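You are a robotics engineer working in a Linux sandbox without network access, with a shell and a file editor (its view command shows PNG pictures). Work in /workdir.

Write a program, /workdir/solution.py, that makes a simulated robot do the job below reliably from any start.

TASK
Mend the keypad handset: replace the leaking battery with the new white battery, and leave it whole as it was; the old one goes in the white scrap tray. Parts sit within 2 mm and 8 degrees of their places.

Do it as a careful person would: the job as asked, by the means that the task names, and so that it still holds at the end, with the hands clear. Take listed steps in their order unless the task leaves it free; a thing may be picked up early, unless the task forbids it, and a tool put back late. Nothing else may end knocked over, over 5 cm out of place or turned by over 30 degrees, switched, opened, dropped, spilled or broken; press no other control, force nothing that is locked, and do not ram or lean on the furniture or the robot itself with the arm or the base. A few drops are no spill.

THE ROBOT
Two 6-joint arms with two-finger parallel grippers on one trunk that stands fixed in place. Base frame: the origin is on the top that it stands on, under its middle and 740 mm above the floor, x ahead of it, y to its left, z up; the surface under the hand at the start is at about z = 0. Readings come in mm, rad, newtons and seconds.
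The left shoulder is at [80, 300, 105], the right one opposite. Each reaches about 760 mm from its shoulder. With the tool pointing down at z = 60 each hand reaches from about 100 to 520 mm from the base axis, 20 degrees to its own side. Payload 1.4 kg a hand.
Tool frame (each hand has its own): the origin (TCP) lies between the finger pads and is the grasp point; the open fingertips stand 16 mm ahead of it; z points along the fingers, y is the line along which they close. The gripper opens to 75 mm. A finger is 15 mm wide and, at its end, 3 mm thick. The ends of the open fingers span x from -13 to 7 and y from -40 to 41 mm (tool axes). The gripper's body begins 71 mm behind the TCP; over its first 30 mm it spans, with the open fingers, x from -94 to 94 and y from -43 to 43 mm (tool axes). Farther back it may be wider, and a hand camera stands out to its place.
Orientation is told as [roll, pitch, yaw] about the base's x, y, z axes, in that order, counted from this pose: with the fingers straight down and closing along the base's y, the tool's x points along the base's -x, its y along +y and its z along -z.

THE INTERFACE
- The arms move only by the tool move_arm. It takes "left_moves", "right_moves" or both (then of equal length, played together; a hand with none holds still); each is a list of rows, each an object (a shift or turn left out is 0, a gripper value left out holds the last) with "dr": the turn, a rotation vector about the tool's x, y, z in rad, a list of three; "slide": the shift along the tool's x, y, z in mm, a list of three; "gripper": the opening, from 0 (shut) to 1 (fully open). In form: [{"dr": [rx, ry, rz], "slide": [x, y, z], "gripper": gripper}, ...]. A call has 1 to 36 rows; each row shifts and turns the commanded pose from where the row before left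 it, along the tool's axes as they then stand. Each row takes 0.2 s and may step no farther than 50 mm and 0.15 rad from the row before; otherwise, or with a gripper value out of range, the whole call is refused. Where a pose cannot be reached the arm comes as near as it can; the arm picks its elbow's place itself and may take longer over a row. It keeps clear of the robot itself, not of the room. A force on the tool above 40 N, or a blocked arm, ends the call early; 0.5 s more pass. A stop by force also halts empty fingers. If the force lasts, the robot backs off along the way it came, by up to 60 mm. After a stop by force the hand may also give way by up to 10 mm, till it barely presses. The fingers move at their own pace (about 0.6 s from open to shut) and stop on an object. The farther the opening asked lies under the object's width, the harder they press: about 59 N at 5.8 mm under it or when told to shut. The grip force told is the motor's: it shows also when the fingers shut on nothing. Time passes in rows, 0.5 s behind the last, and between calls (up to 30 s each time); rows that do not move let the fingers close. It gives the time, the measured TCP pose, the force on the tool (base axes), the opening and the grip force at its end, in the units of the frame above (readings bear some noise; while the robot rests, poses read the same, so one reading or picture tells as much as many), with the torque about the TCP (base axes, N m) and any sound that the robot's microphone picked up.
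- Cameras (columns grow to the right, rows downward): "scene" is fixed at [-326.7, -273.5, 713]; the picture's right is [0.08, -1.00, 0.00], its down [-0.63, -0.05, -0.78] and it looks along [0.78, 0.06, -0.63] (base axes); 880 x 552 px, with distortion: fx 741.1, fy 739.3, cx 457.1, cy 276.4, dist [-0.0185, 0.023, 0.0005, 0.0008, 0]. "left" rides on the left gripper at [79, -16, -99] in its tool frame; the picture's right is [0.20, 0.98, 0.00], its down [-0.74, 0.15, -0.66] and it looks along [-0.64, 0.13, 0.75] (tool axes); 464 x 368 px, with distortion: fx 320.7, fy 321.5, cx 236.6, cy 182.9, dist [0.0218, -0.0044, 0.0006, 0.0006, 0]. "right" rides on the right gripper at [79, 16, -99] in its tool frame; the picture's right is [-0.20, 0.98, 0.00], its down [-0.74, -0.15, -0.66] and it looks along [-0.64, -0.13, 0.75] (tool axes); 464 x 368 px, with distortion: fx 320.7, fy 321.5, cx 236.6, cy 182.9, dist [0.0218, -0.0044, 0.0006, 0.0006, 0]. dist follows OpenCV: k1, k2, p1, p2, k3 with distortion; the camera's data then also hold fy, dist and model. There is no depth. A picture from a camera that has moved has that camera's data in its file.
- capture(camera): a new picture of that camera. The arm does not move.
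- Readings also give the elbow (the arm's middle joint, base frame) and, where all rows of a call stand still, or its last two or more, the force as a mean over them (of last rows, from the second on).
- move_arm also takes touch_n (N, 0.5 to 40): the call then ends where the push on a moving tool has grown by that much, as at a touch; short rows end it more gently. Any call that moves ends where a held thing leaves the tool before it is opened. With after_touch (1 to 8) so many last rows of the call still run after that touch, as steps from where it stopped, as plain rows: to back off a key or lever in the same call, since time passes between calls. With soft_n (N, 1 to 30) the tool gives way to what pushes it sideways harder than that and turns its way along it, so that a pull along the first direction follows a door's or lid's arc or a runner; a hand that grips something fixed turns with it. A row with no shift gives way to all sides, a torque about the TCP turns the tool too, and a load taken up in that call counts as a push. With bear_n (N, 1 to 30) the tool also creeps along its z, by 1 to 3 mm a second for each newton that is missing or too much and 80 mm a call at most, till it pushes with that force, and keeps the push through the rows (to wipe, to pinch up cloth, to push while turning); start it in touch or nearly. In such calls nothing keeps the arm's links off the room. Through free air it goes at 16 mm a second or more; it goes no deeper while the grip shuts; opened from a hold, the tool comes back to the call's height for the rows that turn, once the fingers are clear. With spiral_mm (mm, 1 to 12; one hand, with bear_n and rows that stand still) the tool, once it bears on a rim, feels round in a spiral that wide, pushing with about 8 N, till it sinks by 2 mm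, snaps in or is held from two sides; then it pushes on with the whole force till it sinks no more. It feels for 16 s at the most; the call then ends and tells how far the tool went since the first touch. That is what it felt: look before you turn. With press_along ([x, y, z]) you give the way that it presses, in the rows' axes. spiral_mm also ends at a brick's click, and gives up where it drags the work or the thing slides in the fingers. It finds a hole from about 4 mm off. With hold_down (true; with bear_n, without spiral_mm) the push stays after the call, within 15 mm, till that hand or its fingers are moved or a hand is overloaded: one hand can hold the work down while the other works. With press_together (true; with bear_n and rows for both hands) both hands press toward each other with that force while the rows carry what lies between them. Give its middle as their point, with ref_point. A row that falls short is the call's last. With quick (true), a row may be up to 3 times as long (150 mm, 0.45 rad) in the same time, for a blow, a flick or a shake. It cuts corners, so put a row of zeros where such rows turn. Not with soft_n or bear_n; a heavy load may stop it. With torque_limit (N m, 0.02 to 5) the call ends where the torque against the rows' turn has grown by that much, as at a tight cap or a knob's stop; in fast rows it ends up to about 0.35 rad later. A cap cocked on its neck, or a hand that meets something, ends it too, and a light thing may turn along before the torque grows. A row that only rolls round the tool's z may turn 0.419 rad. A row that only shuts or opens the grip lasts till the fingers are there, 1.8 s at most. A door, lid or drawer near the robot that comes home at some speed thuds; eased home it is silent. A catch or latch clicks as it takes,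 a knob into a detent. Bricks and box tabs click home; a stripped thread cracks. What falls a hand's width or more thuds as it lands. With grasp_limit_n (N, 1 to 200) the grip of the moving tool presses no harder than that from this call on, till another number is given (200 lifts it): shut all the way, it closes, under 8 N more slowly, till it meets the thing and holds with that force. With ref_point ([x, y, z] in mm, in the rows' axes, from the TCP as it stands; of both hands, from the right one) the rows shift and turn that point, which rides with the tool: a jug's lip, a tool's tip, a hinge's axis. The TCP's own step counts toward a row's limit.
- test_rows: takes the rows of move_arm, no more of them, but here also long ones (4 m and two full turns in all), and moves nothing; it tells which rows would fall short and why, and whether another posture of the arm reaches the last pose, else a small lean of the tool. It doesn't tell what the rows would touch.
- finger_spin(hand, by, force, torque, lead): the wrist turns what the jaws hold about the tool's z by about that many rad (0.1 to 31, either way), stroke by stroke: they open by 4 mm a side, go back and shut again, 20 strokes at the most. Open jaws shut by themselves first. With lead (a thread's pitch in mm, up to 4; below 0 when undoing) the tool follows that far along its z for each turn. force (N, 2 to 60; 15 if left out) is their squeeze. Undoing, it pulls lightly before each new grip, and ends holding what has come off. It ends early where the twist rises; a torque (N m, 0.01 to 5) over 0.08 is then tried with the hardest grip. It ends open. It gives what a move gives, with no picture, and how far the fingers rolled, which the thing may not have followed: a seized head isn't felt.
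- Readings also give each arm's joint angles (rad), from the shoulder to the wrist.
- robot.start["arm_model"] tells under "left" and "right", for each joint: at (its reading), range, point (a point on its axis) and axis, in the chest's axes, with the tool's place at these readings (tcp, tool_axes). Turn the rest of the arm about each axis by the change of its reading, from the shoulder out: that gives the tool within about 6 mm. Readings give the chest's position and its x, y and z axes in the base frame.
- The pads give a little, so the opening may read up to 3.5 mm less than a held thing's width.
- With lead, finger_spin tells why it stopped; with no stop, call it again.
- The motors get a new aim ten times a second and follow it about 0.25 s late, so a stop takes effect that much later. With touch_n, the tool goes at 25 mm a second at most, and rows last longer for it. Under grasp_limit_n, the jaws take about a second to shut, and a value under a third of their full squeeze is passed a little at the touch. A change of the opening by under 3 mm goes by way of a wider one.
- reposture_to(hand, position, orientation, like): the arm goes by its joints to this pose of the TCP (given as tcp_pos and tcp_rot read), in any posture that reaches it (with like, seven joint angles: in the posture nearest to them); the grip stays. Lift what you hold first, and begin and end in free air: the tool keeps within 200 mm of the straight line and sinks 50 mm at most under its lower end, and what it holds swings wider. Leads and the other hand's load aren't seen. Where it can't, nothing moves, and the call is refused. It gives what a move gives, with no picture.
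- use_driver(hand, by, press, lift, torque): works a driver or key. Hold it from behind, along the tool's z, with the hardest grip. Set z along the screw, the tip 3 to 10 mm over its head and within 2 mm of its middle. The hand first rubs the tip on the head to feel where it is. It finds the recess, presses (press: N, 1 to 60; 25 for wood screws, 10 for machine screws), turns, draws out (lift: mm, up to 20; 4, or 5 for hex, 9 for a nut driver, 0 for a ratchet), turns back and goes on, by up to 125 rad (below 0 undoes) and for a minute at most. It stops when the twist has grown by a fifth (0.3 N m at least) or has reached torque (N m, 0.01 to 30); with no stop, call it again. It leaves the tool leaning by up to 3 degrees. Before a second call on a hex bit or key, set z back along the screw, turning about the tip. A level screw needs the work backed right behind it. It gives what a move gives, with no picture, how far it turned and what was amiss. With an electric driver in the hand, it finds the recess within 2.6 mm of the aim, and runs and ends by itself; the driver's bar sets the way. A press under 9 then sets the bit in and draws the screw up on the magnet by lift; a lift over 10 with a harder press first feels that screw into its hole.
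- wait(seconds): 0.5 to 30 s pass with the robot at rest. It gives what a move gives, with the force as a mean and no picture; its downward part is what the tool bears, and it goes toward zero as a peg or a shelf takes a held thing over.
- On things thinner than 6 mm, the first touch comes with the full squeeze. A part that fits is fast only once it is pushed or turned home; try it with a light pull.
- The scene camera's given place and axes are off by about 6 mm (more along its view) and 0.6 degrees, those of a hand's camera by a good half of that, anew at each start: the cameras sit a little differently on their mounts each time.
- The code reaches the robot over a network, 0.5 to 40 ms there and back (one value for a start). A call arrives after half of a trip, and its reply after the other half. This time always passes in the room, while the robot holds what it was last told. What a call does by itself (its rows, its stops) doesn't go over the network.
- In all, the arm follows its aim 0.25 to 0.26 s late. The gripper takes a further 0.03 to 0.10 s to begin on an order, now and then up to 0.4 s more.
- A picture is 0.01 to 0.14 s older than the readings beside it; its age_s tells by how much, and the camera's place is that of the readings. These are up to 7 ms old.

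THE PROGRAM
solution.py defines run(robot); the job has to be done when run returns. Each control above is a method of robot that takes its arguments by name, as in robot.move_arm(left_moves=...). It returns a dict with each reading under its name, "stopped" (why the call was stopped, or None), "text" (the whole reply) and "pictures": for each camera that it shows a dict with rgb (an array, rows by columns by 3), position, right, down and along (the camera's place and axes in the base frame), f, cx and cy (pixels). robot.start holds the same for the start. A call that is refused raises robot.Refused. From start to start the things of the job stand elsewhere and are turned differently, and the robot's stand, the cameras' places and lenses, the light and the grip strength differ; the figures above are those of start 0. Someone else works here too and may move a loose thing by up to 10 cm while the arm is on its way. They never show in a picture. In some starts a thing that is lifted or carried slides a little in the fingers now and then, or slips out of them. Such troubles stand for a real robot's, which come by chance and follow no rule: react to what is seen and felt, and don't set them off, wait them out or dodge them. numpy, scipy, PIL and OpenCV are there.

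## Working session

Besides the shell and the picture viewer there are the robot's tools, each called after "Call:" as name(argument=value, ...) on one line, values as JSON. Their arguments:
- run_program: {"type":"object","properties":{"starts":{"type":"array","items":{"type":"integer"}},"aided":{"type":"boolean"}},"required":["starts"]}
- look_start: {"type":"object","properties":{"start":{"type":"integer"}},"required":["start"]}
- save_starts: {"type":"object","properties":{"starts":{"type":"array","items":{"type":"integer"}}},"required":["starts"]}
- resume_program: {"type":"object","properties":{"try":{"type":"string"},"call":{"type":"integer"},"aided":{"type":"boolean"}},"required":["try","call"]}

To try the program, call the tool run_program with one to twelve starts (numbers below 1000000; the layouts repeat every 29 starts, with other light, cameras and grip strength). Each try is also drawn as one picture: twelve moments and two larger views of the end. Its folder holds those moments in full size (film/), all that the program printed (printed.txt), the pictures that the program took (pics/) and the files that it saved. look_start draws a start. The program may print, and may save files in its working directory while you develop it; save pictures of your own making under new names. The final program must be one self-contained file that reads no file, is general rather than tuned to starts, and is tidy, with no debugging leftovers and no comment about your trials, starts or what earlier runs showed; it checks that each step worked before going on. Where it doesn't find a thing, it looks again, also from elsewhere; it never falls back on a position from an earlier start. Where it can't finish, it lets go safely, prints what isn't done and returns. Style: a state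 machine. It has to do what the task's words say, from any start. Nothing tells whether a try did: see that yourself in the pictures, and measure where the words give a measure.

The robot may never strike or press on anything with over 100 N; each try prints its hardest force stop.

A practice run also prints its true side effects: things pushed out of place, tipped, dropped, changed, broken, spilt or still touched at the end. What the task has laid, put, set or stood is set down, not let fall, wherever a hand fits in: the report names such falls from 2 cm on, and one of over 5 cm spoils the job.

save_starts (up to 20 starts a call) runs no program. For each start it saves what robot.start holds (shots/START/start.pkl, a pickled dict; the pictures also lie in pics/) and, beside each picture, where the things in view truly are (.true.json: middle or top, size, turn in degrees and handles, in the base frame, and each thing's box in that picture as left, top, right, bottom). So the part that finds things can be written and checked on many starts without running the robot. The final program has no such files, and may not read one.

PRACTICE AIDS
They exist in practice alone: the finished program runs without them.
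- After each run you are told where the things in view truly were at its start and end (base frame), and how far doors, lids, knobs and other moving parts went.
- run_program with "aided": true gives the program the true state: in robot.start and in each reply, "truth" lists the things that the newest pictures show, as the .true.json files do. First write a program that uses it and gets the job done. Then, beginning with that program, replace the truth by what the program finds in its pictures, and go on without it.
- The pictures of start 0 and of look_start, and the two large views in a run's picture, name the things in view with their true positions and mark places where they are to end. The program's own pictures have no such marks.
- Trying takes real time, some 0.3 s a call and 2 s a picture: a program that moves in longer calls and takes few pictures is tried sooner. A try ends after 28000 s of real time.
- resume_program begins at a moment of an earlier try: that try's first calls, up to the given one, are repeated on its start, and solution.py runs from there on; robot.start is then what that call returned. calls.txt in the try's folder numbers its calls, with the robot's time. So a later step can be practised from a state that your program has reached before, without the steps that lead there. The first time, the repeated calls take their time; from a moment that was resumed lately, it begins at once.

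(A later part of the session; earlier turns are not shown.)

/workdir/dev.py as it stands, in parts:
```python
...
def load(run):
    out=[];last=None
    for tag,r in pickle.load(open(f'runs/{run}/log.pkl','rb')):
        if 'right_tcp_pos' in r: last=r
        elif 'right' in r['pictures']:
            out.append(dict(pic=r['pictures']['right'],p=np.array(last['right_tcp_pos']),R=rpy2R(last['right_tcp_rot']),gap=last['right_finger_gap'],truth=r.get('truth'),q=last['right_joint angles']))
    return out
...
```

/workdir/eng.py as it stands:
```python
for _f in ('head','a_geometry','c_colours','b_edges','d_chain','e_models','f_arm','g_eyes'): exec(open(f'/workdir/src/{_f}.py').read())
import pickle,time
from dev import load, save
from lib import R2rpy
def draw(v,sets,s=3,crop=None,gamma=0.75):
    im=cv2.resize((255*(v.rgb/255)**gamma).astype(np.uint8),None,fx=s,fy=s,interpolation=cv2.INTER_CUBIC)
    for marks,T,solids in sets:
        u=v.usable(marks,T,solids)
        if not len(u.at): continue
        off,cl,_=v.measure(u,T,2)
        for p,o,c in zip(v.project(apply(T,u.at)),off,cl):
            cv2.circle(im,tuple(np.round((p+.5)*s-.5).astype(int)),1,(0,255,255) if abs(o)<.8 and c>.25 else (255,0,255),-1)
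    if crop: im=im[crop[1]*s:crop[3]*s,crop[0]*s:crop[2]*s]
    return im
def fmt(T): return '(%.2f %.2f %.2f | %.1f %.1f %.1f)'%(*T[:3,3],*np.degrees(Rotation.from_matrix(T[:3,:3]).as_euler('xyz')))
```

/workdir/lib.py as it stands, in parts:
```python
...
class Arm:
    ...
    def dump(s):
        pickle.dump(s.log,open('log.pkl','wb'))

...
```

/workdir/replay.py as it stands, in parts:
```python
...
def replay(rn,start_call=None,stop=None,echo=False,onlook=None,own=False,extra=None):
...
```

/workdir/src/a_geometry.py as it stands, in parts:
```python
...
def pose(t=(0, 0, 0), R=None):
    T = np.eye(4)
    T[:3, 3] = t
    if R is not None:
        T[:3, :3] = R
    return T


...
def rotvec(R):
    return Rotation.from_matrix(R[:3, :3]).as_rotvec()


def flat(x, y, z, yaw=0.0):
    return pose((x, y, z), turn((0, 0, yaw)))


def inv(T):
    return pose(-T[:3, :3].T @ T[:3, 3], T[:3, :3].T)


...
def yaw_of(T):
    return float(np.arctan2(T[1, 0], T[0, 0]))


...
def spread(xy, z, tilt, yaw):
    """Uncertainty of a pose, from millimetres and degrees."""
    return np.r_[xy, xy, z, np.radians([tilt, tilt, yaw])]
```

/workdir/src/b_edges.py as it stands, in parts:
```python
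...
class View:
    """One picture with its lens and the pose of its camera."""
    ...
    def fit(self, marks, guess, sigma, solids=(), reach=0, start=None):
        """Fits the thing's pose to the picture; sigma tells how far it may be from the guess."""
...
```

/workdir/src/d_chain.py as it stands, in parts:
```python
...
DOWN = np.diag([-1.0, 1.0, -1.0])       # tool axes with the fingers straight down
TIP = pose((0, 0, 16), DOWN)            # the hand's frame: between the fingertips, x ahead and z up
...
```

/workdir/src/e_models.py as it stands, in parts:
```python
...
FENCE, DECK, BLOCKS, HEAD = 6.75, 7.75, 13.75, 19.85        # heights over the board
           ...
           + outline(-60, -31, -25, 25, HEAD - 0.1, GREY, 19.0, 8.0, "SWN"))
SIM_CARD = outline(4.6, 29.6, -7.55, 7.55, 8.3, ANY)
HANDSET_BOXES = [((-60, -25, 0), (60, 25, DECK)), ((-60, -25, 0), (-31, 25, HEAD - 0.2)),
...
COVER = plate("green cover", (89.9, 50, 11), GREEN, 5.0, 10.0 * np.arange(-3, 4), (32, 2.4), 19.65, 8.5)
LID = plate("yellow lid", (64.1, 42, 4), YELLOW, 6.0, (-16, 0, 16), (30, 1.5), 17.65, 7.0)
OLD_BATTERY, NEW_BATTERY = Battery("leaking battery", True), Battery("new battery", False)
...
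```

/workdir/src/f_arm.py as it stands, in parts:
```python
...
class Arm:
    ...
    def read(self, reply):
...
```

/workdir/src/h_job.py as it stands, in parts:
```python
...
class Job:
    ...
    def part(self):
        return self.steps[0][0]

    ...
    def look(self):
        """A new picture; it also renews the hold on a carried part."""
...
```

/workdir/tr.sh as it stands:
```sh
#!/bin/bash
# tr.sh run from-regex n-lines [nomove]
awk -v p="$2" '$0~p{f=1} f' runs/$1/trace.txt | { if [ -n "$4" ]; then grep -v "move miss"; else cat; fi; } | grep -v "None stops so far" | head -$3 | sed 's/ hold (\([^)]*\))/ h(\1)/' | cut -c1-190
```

Call:
resume_program(try="019_start2", call=105)

```text
start 2: the program ran to its end; ended at 220 s after 70 calls; force stops 0; side effects: kp battery is still touched; picture: runs/020_start2/film.png
truly, at the start (base frame, mm): new white battery middle [220.0, -240.0, 19.0], turned 0.0 degrees; green battery cover middle [375.0, -160.0, 23.0], turned 0.0 degrees; scrap top [510.0, -160.0, 13.0], turned 0.0 degrees; battery change leaflet middle [404.0, 148.0, 133.0], turned 0.0 degrees; red work board middle [360.0, -180.0, 8.0], turned 0.0 degrees; keypad handset middle [360.0, -160.0, 19.0], turned 0.0 degrees; white scrap tray middle [510.0, -160.0, 19.0], turned 0.0 degrees; yellow polishing cloth middle [789.0, 108.0, 16.0]
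truly, at the end (base frame, mm): new white battery middle [374.0, -159.0, 29.0], turned 0.0 degrees; yellow sealing lid middle [213.0, -141.0, 18.0], turned 0.0 degrees; green battery cover middle [373.0, -242.0, 15.0], turned 0.0 degrees; leaking battery middle [510.0, -159.0, 16.0], turned 0.0 degrees; scrap top [510.0, -160.0, 13.0], turned 0.0 degrees; keypad handset middle [360.0, -160.0, 19.0], turned 0.0 degrees; red work board middle [360.0, -180.0, 8.0], turned 0.0 degrees; white scrap tray middle [510.0, -160.0, 19.0], turned 0.0 degrees; battery change leaflet middle [404.0, 148.0, 133.0], turned 0.0 degrees; yellow polishing cloth middle [789.0, 108.0, 16.0]
 [2.2 1.4 6.3|-0.1 -0.2 0.4] rub [-1.7 -0.7 5.0|-0.1 0.4 0.1] rub [-0.7 -0.7 4.1|0.1 0.2 0.2] 
 [-1.4 -0.4 3.4|0.1 -0.0 -0.1] 
 [1.0 2.1 6.9|0.3 -0.2 0.0] rub [-1.7 -0.3 1.5|-0.7 0.4 0.4] 
 [-1.1 -0.7 4.9|0.1 0.2 0.1] rub [-1.4 -0.7 1.1|0.8 0.7 -0.1] 
 [3.2 0.4 6.2|-0.1 -0.4 1.0] rub [2.0 0.9 6.3|-0.3 -0.4 0.8] rub [1.4 1.0 6.4|-0.6 -0.4 0.6] rub [1.1 1.0 6.4|-0.6 -0.3 0.6] 
 [-1.6 -0.2 2.7|0.5 -0.1 -1.0] 
 [2.9 -1.6 6.2|0.1 -0.3 -1.1] rub [1.9 -1.3 6.6|0.7 -0.1 0.2] rub [1.5 -1.3 6.6|0.7 -0.0 0.4] rub [1.1 -1.3 6.6|0.7 0.0 0.4] 
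 [-1.6 1.4 6.4|0.1 -0.1 1.2] rub [-1.6 -0.1 1.4|-0.8 0.1 0.4] 
calls 70 pics 27 real 167 t 219.5 states 0 finds 0
```

```bash
cd /workdir; ./tr.sh 019_start2 "== carry .yellow lid set" 14 1 | cut -c1-170; grep "sight empty rails True" runs/019_start*/trace.txt | cut -c1-130;  cat > t12.py <<'E'
from replay import *
def onlook(j,v):
    g=j.look.__globals__; 
    f=v.fit(g['HANDSET'],g['HERE'],g['spread'](.7,.02,.01,.7),j.eyes.solids,5)
    s=v.fit(g['SIM_CARD'],g['HERE'],g['spread'](.7,.02,.01,.7),j.eyes.solids,5)
    print(g['CTX']['path'][-1],g['CTX']['rec'].n,'handset',g['fmt'](f.T),'%.2f/%d'%(f.share,f.seen),'sim',g['fmt'](s.T)[:12],'%.2f/%d'%(s.share,s.seen),'hold',None if j.hold is None else g['fmt'](j.hold))
import re
n=int(re.findall(r'== find \[new battery fitted\] call (\d+)',open('runs/019_start2/trace.txt').read())[0])
G=replay('019_start2',n,118,onlook=onlook)
E
python t12.py; ./tr.sh 019_start2 "== grasp .new" 12 1 | cut -c1-150
```

```text
== carry [yellow lid set aside] call 63 t=80.0
  look#65 hand (-145.72 14.63 27.72 | -0.2 -0.7 -0.2) h(0.04 0.13 6.39 | -0.6 0.1 -0.2) 0.96/82 err (-0.04 -5.01 23.35 | -0.8 -0.5 0.1)
== set_down [yellow lid set aside] call 65 t=82.6
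  look#67 hand (-146.49 18.47 10.74 | 0.1 -0.2 -0.2) h(-0.01 0.13 6.47 | -0.3 0.1 -0.2) 1.00/82 err (-0.84 -1.23 6.45 | -0.2 -0.1 0.0)
  look#69 hand (-146.28 20.26 4.55 | 0.3 0.2 -0.2) h(-0.02 0.14 6.48 | -0.2 0.0 -0.2) 0.99/82 err (-0.60 0.56 0.28 | 0.0 0.2 0.0)
    grip (54,)  (-146.79 20.46 3.85 | 0.3 0.2 -0.1) F [-0.7 -0.1  0. ] gap 53.9
== check [yellow lid set aside] call 70 t=86.7
  look#73 hand (-146.15 21.43 43.58 | 0.4 -0.1 -0.5)
    sight yellow lid True (-146.59 20.45 11.02 | 0.0 0.2 -0.4) 1.00/100
== find [leaking battery put in the scrap tray] call 73 t=88.3
  look#75 hand (12.99 2.11 44.12 | 0.4 0.4 0.0)
    sight leaking battery True (13.97 -0.08 13.78 | -0.0 -0.0 0.5) 0.97/100
== grasp [leaking battery put in the scrap tray] call 75 t=91.3
  look#77 hand (12.91 -0.01 17.10 | 0.1 0.3 0.4)
runs/019_start10/trace.txt:    sight empty rails True (-140.01 10.00 6.87 | 0.1 -0.1 0.1) 1.00/51 0.00/0 0.21/38
runs/019_start2/trace.txt:    sight empty rails True (-145.68 19.80 6.96 | 0.0 -0.1 -0.5) 0.96/49 0.21/38 0.53/38
runs/019_start5/trace.txt:    sight empty rails True (-140.06 9.99 6.89 | 0.1 -0.1 0.1) 1.00/51 0.00/0 0.36/58
find 2 handset (0.00 0.00 0.00 | 0.0 0.0 0.0) 0.00/0 sim (0.00 0.00 0 0.00/0 hold None
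grasp 4 handset (0.00 0.00 0.00 | 0.0 0.0 0.0) 0.00/0 sim (0.00 0.00 0 0.00/0 hold None
grasp 6 handset (0.00 0.00 0.00 | 0.0 0.0 0.0) 0.00/0 sim (0.00 0.00 0 0.00/0 hold None
grasp 8 handset (-0.05 0.00 -0.00 | -0.0 -0.0 0.1) 0.30/53 sim (0.00 0.00 0 0.00/0 hold (0.91 0.18 6.48 | 0.7 -0.1 -0.2)
lift 10 handset (-0.03 -0.51 -0.00 | 0.0 -0.0 0.4) 0.82/55 sim (0.00 0.00 0 0.00/0 hold (0.90 0.21 6.55 | 0.8 0.1 -0.2)
carry 12 handset (0.00 0.00 0.00 | 0.0 0.0 0.0) 0.00/0 sim (-1.76 0.64  0.47/38 hold (1.22 0.17 6.45 | 2.3 -0.6 -0.5)
fit_in 14 handset (-0.05 -0.22 -0.00 | 0.0 -0.0 0.4) 1.00/29 sim (-2.04 -1.69 0.26/38 hold (0.74 0.22 6.67 | 0.9 -0.0 -0.2)
fit_in 16 handset (-0.05 -0.18 -0.00 | -0.0 -0.0 0.4) 0.97/35 sim (0.26 0.09 0 0.63/38 hold (0.63 0.26 6.81 | 1.0 -0.2 -0.0)
fit_in 18 handset (-0.00 -0.22 0.00 | -0.0 0.0 0.3) 1.00/21 sim (-1.06 0.40  0.71/38 hold (0.58 0.28 6.86 | 1.0 -0.0 -0.0)
fit_in 20 handset (-0.04 -0.16 0.00 | -0.0 0.0 0.4) 1.00/24 sim (-1.47 -0.26 0.66/38 hold (0.57 0.28 6.89 | 1.0 -0.0 -0.0)
fit_in 22 handset (-0.05 -0.19 -0.00 | -0.0 -0.0 0.4) 0.97/32 sim (0.08 -0.27  0.63/38 hold (0.57 0.28 6.90 | 1.1 -0.1 -0.0)
fit_in 24 handset (-0.03 -0.22 -0.00 | 0.0 -0.0 0.4) 1.00/32 sim (0.08 -0.24  0.58/38 hold (0.58 0.28 6.90 | 1.1 -0.1 -0.0)
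== grasp [new battery fitted] call 95 t=112.8
  look#97 hand (-140.87 -78.00 17.06 | -0.1 0.3 0.3)
    sight new battery True (-140.17 -79.99 12.79 | -0.0 0.0 -0.1) 0.89/100
  look#99 hand (-141.23 -79.29 6.71 | -0.2 0.5 0.0)
    sight new battery True (-140.20 -79.96 12.80 | -0.0 0.1 -0.0) 0.87/100
    grip (0, 200)  (-141.30 -79.32 6.71 | -0.3 0.3 0.0) F [0.5 0.1 1.6] gap 32.8
  look#101 hand (-141.29 -79.48 6.64 | -0.2 0.5 0.0) h(0.91 0.18 6.48 | 0.7 -0.1 -0.2) 0.80/65 err (-290.07 -80.03 3.11 | 0.5 0.3 -0.0)
== lift [new battery fitted] call 101 t=118.2
  look#103 hand (-141.91 -79.67 27.64 | -0.1 0.2 -0.0) h(0.90 0.21 6.55 | 0.8 0.1 -0.2) 0.86/65 err (-290.74 -80.20 24.18 | 0.6 0.3 -0.0)
== carry [new battery fitted] call 103 t=119.6
  look#105 hand (13.94 -3.39 30.10 | -0.9 -0.1 0.3) h(1.22 0.17 6.45 | 2.3 -0.6 -0.5) 0.82/65 err (0.70 -3.11 22.80 | 1.4 -0.7 -0.2)
== fit_in [new battery fitted] call 105 t=122.5
```

```bash
cd /workdir; cat > collect.py <<'E'
# gathers views with the part's pose on a known level
from replay import *
import re,sys
out=[]
def grab(rn):
    def onlook(j,v):
        g=j.look.__globals__
        if not j.steps: return
        out.append(dict(rn=rn,n=g['CTX']['rec'].n,state=g['CTX']['path'][-1],part=j.part.name,aim=j.aim,T=v.T.copy(),blocked=v.blocked.copy(),hold=j.hold,hand=j.eyes.hand,known=j.known.get(j.part),placed=v.placed,solids=list(j.eyes.solids)))
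    replay(rn,onlook=onlook)
for rn in sys.argv[1:]: grab(rn)
pickle.dump(out,open('views.pkl','wb')); print(len(out))
E
time python collect.py 019_start2 019_start5 019_start10
cat > t14.py <<'E'
from eng import *
import collections
D=pickle.load(open('views.pkl','rb')); logs={}
parts={p.name:p for p in (COVER,LID,OLD_BATTERY,NEW_BATTERY)}
def view(d,gamma=1):
    if d['rn'] not in logs: logs.clear(); logs[d['rn']]=pickle.load(open(f"runs/{d['rn']}/log.pkl",'rb'))
    v=View(logs[d['rn']][d['n']][2]['pictures']['right']); v.T=d['T']; v.blocked=d['blocked']
    if gamma!=1: v.rgb=(255*(v.rgb/255)**gamma).astype(np.float32)
    return v
if __name__=='__main__':
  res=collections.defaultdict(list); z0=None
  for d in D:
    p=parts[d['part']]
    if d['state'] in('survey','check') or not d['placed']: continue
    if d['hold'] is None or d['state']=='grasp':
        z=min([p.height,p.height+FENCE,p.seat],key=lambda z:abs(z-d['known'][2,3])); G=flat(*d['known'][:2,3],z,yaw_of(d['known']))
        z0=(inv(d['hand'])@G)[2,3]; kind='lying'
    else:
        H=d['hold'].copy(); H[2,3]=z0; G=d['hand']@H; kind='held'
    r=[]
    for gm in (1,1.6,2.2):
        f=view(d,gm).fit(p.marks,G,spread(2,3,3,2),d['solids'],6); e=inv(G)@f.T
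        r+=[e[2,3],*np.degrees(rotvec(e)[:2]),f.share]
    res[d['part'],d['aim'][:3],kind,d['rn'][4:]].append(r)
  np.set_printoptions(precision=2,suppress=True,linewidth=200,formatter={'float':lambda x:'%5.2f'%x})
  for k in sorted(res): a=np.array(res[k]); print('%-40s'%' '.join(k),len(a),a.mean(0)[:4],a.mean(0)[4:8],a.mean(0)[8:],'sd',a.std(0)[[0,4,8]])
E
python t14.py | grep -v "green.*fit\|yellow.*fit"
```

```text
270
green cover set held start10             4 [-2.22 -0.03 -0.03  0.99] [-2.30 -0.07 -0.14  0.99] [-2.36 -0.10 -0.24  0.97] sd [ 0.03  0.03  0.06]
green cover set held start2              4 [-0.02  0.00  0.01  0.99] [-0.08 -0.02 -0.07  0.99] [-0.13 -0.04 -0.13  0.98] sd [ 0.03  0.03  0.04]
green cover set held start5              4 [-0.08  0.00  0.00  0.96] [-0.15 -0.03 -0.08  0.97] [-0.19 -0.06 -0.15  0.99] sd [ 0.03  0.03  0.03]
green cover set lying start10            4 [-0.23  0.02 -0.06  0.94] [-0.31  0.05 -0.14  0.96] [-0.43  0.13 -0.27  0.95] sd [ 0.06  0.03  0.15]
green cover set lying start2             4 [-0.05 -0.28  0.07  0.92] [-0.13 -0.21 -0.01  0.91] [-0.34 -0.02 -0.20  0.90] sd [ 0.12  0.08  0.09]
green cover set lying start5             5 [-0.15 -0.02 -0.03  0.97] [-0.16 -0.02 -0.07  0.98] [-0.17 -0.02 -0.12  0.99] sd [ 0.03  0.03  0.03]
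leaking battery put held start10         4 [-0.26  0.17  0.01  0.85] [-0.12  0.27 -0.00  0.88] [-0.09  0.35  0.03  0.87] sd [ 1.64  1.55  1.49]
leaking battery put held start2          4 [-0.40  0.16  0.27  0.88] [-0.42  0.21  0.35  0.86] [-0.41  0.31  0.44  0.89] sd [ 1.32  1.18  1.10]
leaking battery put held start5          4 [-0.09 -0.03 -0.14  0.92] [-0.08  0.01 -0.12  0.92] [-0.10  0.05 -0.12  0.93] sd [ 0.60  0.54  0.47]
leaking battery put lying start10        4 [ 0.62 -0.14  0.47  0.96] [ 0.28 -0.07  0.35  0.95] [ 0.03 -0.02  0.29  0.95] sd [ 0.07  0.05  0.10]
leaking battery put lying start2         4 [ 0.48 -0.08  0.28  0.97] [ 0.14 -0.03  0.18  0.97] [-0.11 -0.00  0.14  0.96] sd [ 0.11  0.05  0.06]
leaking battery put lying start5         6 [ 0.17 -0.01  0.25  0.96] [-0.01  0.01  0.18  0.95] [-0.13  0.01  0.14  0.95] sd [ 0.06  0.04  0.04]
new battery fit held start10             13 [ 0.05  0.03  0.01  0.98] [ 0.23 -0.08  0.28  0.96] [ 0.49 -0.20  0.56  0.91] sd [ 0.07  0.60  0.67]
new battery fit held start2              13 [ 0.63  0.01 -0.00  0.97] [ 0.41  0.04 -0.01  0.97] [ 0.26  0.06 -0.01  0.97] sd [ 0.15  0.12  0.10]
new battery fit held start5              11 [ 0.28 -0.04 -0.06  0.99] [ 0.31  0.08 -0.02  0.99] [ 0.28  0.15 -0.00  1.00] sd [ 0.47  0.13  0.14]
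new battery fit lying start10            4 [-0.24  0.07  0.64  0.85] [-0.71  0.07  0.70  0.94] [-0.99  0.12  0.68  0.95] sd [ 0.17  0.22  0.29]
new battery fit lying start2             4 [ 0.61  0.06  0.53  0.84] [ 0.21  0.07  0.51  0.87] [-0.11  0.06  0.55  0.96] sd [ 0.29  0.21  0.15]
new battery fit lying start5             4 [ 0.26 -0.20  0.24  1.00] [ 0.11 -0.14  0.20  1.00] [ 0.00 -0.10  0.17  1.00] sd [ 0.16  0.18  0.21]
yellow lid set held start10              4 [-0.02 -0.02 -0.02  1.00] [-0.16  0.05 -0.09  0.99] [-0.28  0.09 -0.13  0.99] sd [ 0.08  0.01  0.05]
yellow lid set held start2               4 [ 0.02 -0.03 -0.01  0.98] [-0.10  0.03 -0.09  0.99] [-0.20  0.08 -0.15  0.99] sd [ 0.08  0.04  0.05]
yellow lid set held start5               4 [-0.20 -0.00  0.00  1.00] [-0.26  0.05 -0.04  1.00] [-0.33  0.08 -0.08  1.00] sd [ 0.03  0.05  0.07]
yellow lid set lying start10             5 [ 0.05 -0.05 -0.09  0.98] [-0.23 -0.00 -0.16  0.99] [-0.47  0.03 -0.21  0.99] sd [ 0.08  0.04  0.05]
yellow lid set lying start2              6 [ 0.09 -0.09 -0.05  1.00] [-0.17 -0.06 -0.13  1.00] [-0.38 -0.03 -0.18  1.00] sd [ 0.12  0.08  0.08]
yellow lid set lying start5              5 [ 0.01 -0.04 -0.06  1.00] [-0.19 -0.02 -0.13  1.00] [-0.36 -0.01 -0.19  1.00] sd [ 0.07  0.03  0.03]
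real	2m46.608s
user	3m48.053s
sys	0m4.226s
```

```bash
cd /workdir; grep -c UNPLACED runs/019*/trace.txt; ./tr.sh 019_start2 "== survey" 40 1 | grep -v "False" | head -12 | cut -c1-110; cat > t15.py <<'E'
exec(open('t14.py').read().split("if __name__")[0])
# how the true hand differs from the read one, over the board
for rn in ('019_start2','019_start5','019_start10'):
    log=pickle.load(open(f'runs/{rn}/log.pkl','rb')); A=[];B=[]
    for d in D:
        if d['rn']==rn and d['placed']:
            r=[x[2] for x in log[:d['n']] if x[0]=='move_arm'][-1]
            R=Rotation.from_euler('xyz',r['right_tcp_rot']).as_matrix(); T=pose(r['right_tcp_pos'],R@DOWN)@TIP
            A.append(np.r_[1,(T[:3,3]-(360,-160,20))/100]); B.append(np.r_[(d['hand']-T)[:3,3]+(360,-160,9),np.degrees(rotvec(d['hand']@inv(T)))])
    A,B=np.array(A),np.array(B); w=np.ones(len(A))
    for _ in range(5):
        X=np.linalg.lstsq(A*w[:,None],B*w[:,None],rcond=None)[0]; res=B-A@X; w=1/(1+(np.linalg.norm(res[:,:3],axis=1)/2)**2)
    print(rn); print(X.round(1)); print('res',np.percentile(np.abs(res),[50,90,100],axis=0).round(1).tolist())
E
python t15.py
```

```text
runs/019_start10/trace.txt:0
runs/019_start2/trace.txt:1
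runs/019_start5/trace.txt:0
runs/019_start7/trace.txt:3
== survey [green cover set aside] call 0 t=0.0
  look#7 hand (-125.91 -31.07 71.21 | 0.3 -1.0 -0.3)
    sight new battery True (-139.99 -80.11 12.72 | 0.0 0.0 -0.0) 0.72/58 1.00/58 1.00/58 0.50/44 0.73/45 0.71/
  look#9 hand (125.81 1.01 70.89 | 2.9 -6.5 0.1)
    sight scrap tray True (149.98 -0.10 19.33 | -0.0 1.7 0.0) 0.96/199 0.43/204
  look#11 hand (7.87 -105.16 72.24 | 0.7 0.2 -0.3)
  look#13 hand (16.25 63.05 69.04 | -0.8 -0.8 -0.1)
  look#15 hand (-132.31 -113.82 71.21 | 0.8 0.1 0.4)
  look#17 hand (111.99 -106.43 70.92 | 0.9 -3.1 -0.0)
  look#19 UNPLACED hand (-130.51 59.44 69.55 | -0.2 0.5 -0.1)
    sight empty rails True (-145.68 19.80 6.96 | 0.0 -0.1 -0.5) 0.96/49 0.21/38 0.53/38
== find [green cover set aside] call 19 t=43.4
019_start2
[[ 0.4 -5.  -0.9 -1.6  1.9 -1. ]
 [-1.1  1.4  0.6  0.3  0.3  0. ]
 [ 2.3 -4.3 -1.3 -0.9 -0.5 -0. ]
 [ 1.7  1.1 -1.9  0.1 -0.3 -0. ]]
res [[0.4, 0.6, 0.3, 0.1, 0.1, 0.1], [0.8, 1.2, 0.8, 0.2, 0.2, 0.2], [1.4, 2.2, 2.7, 0.3, 0.4, 0.3]]
019_start5
[[-2.2  5.  -0.2  3.5 -1.9  3.5]
 [ 1.4 -2.2 -0.1 -0.2 -0.4  0.1]
 [-2.3  2.6  0.2  0.5  1.  -0. ]
 [ 0.7  1.7 -0.4 -0.   0.   0.1]]
res [[0.4, 0.5, 0.3, 0.1, 0.2, 0.1], [1.4, 1.1, 0.8, 0.2, 0.5, 0.2], [2.9, 2.4, 2.3, 0.7, 0.7, 0.5]]
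019_start10
[[-0.6  3.1 -0.6  1.  -2.5  3.5]
 [ 0.1 -1.2 -0.4 -0.3 -0.   0. ]
 [-0.7  2.7 -0.2  0.6  0.2 -0. ]
 [ 1.3  0.6 -0.2 -0.2 -0.2 -0. ]]
res [[0.4, 0.6, 0.2, 0.1, 0.1, 0.1], [1.0, 1.3, 0.6, 0.2, 0.2, 0.2], [1.9, 2.0, 2.1, 0.6, 0.4, 0.2]]
```

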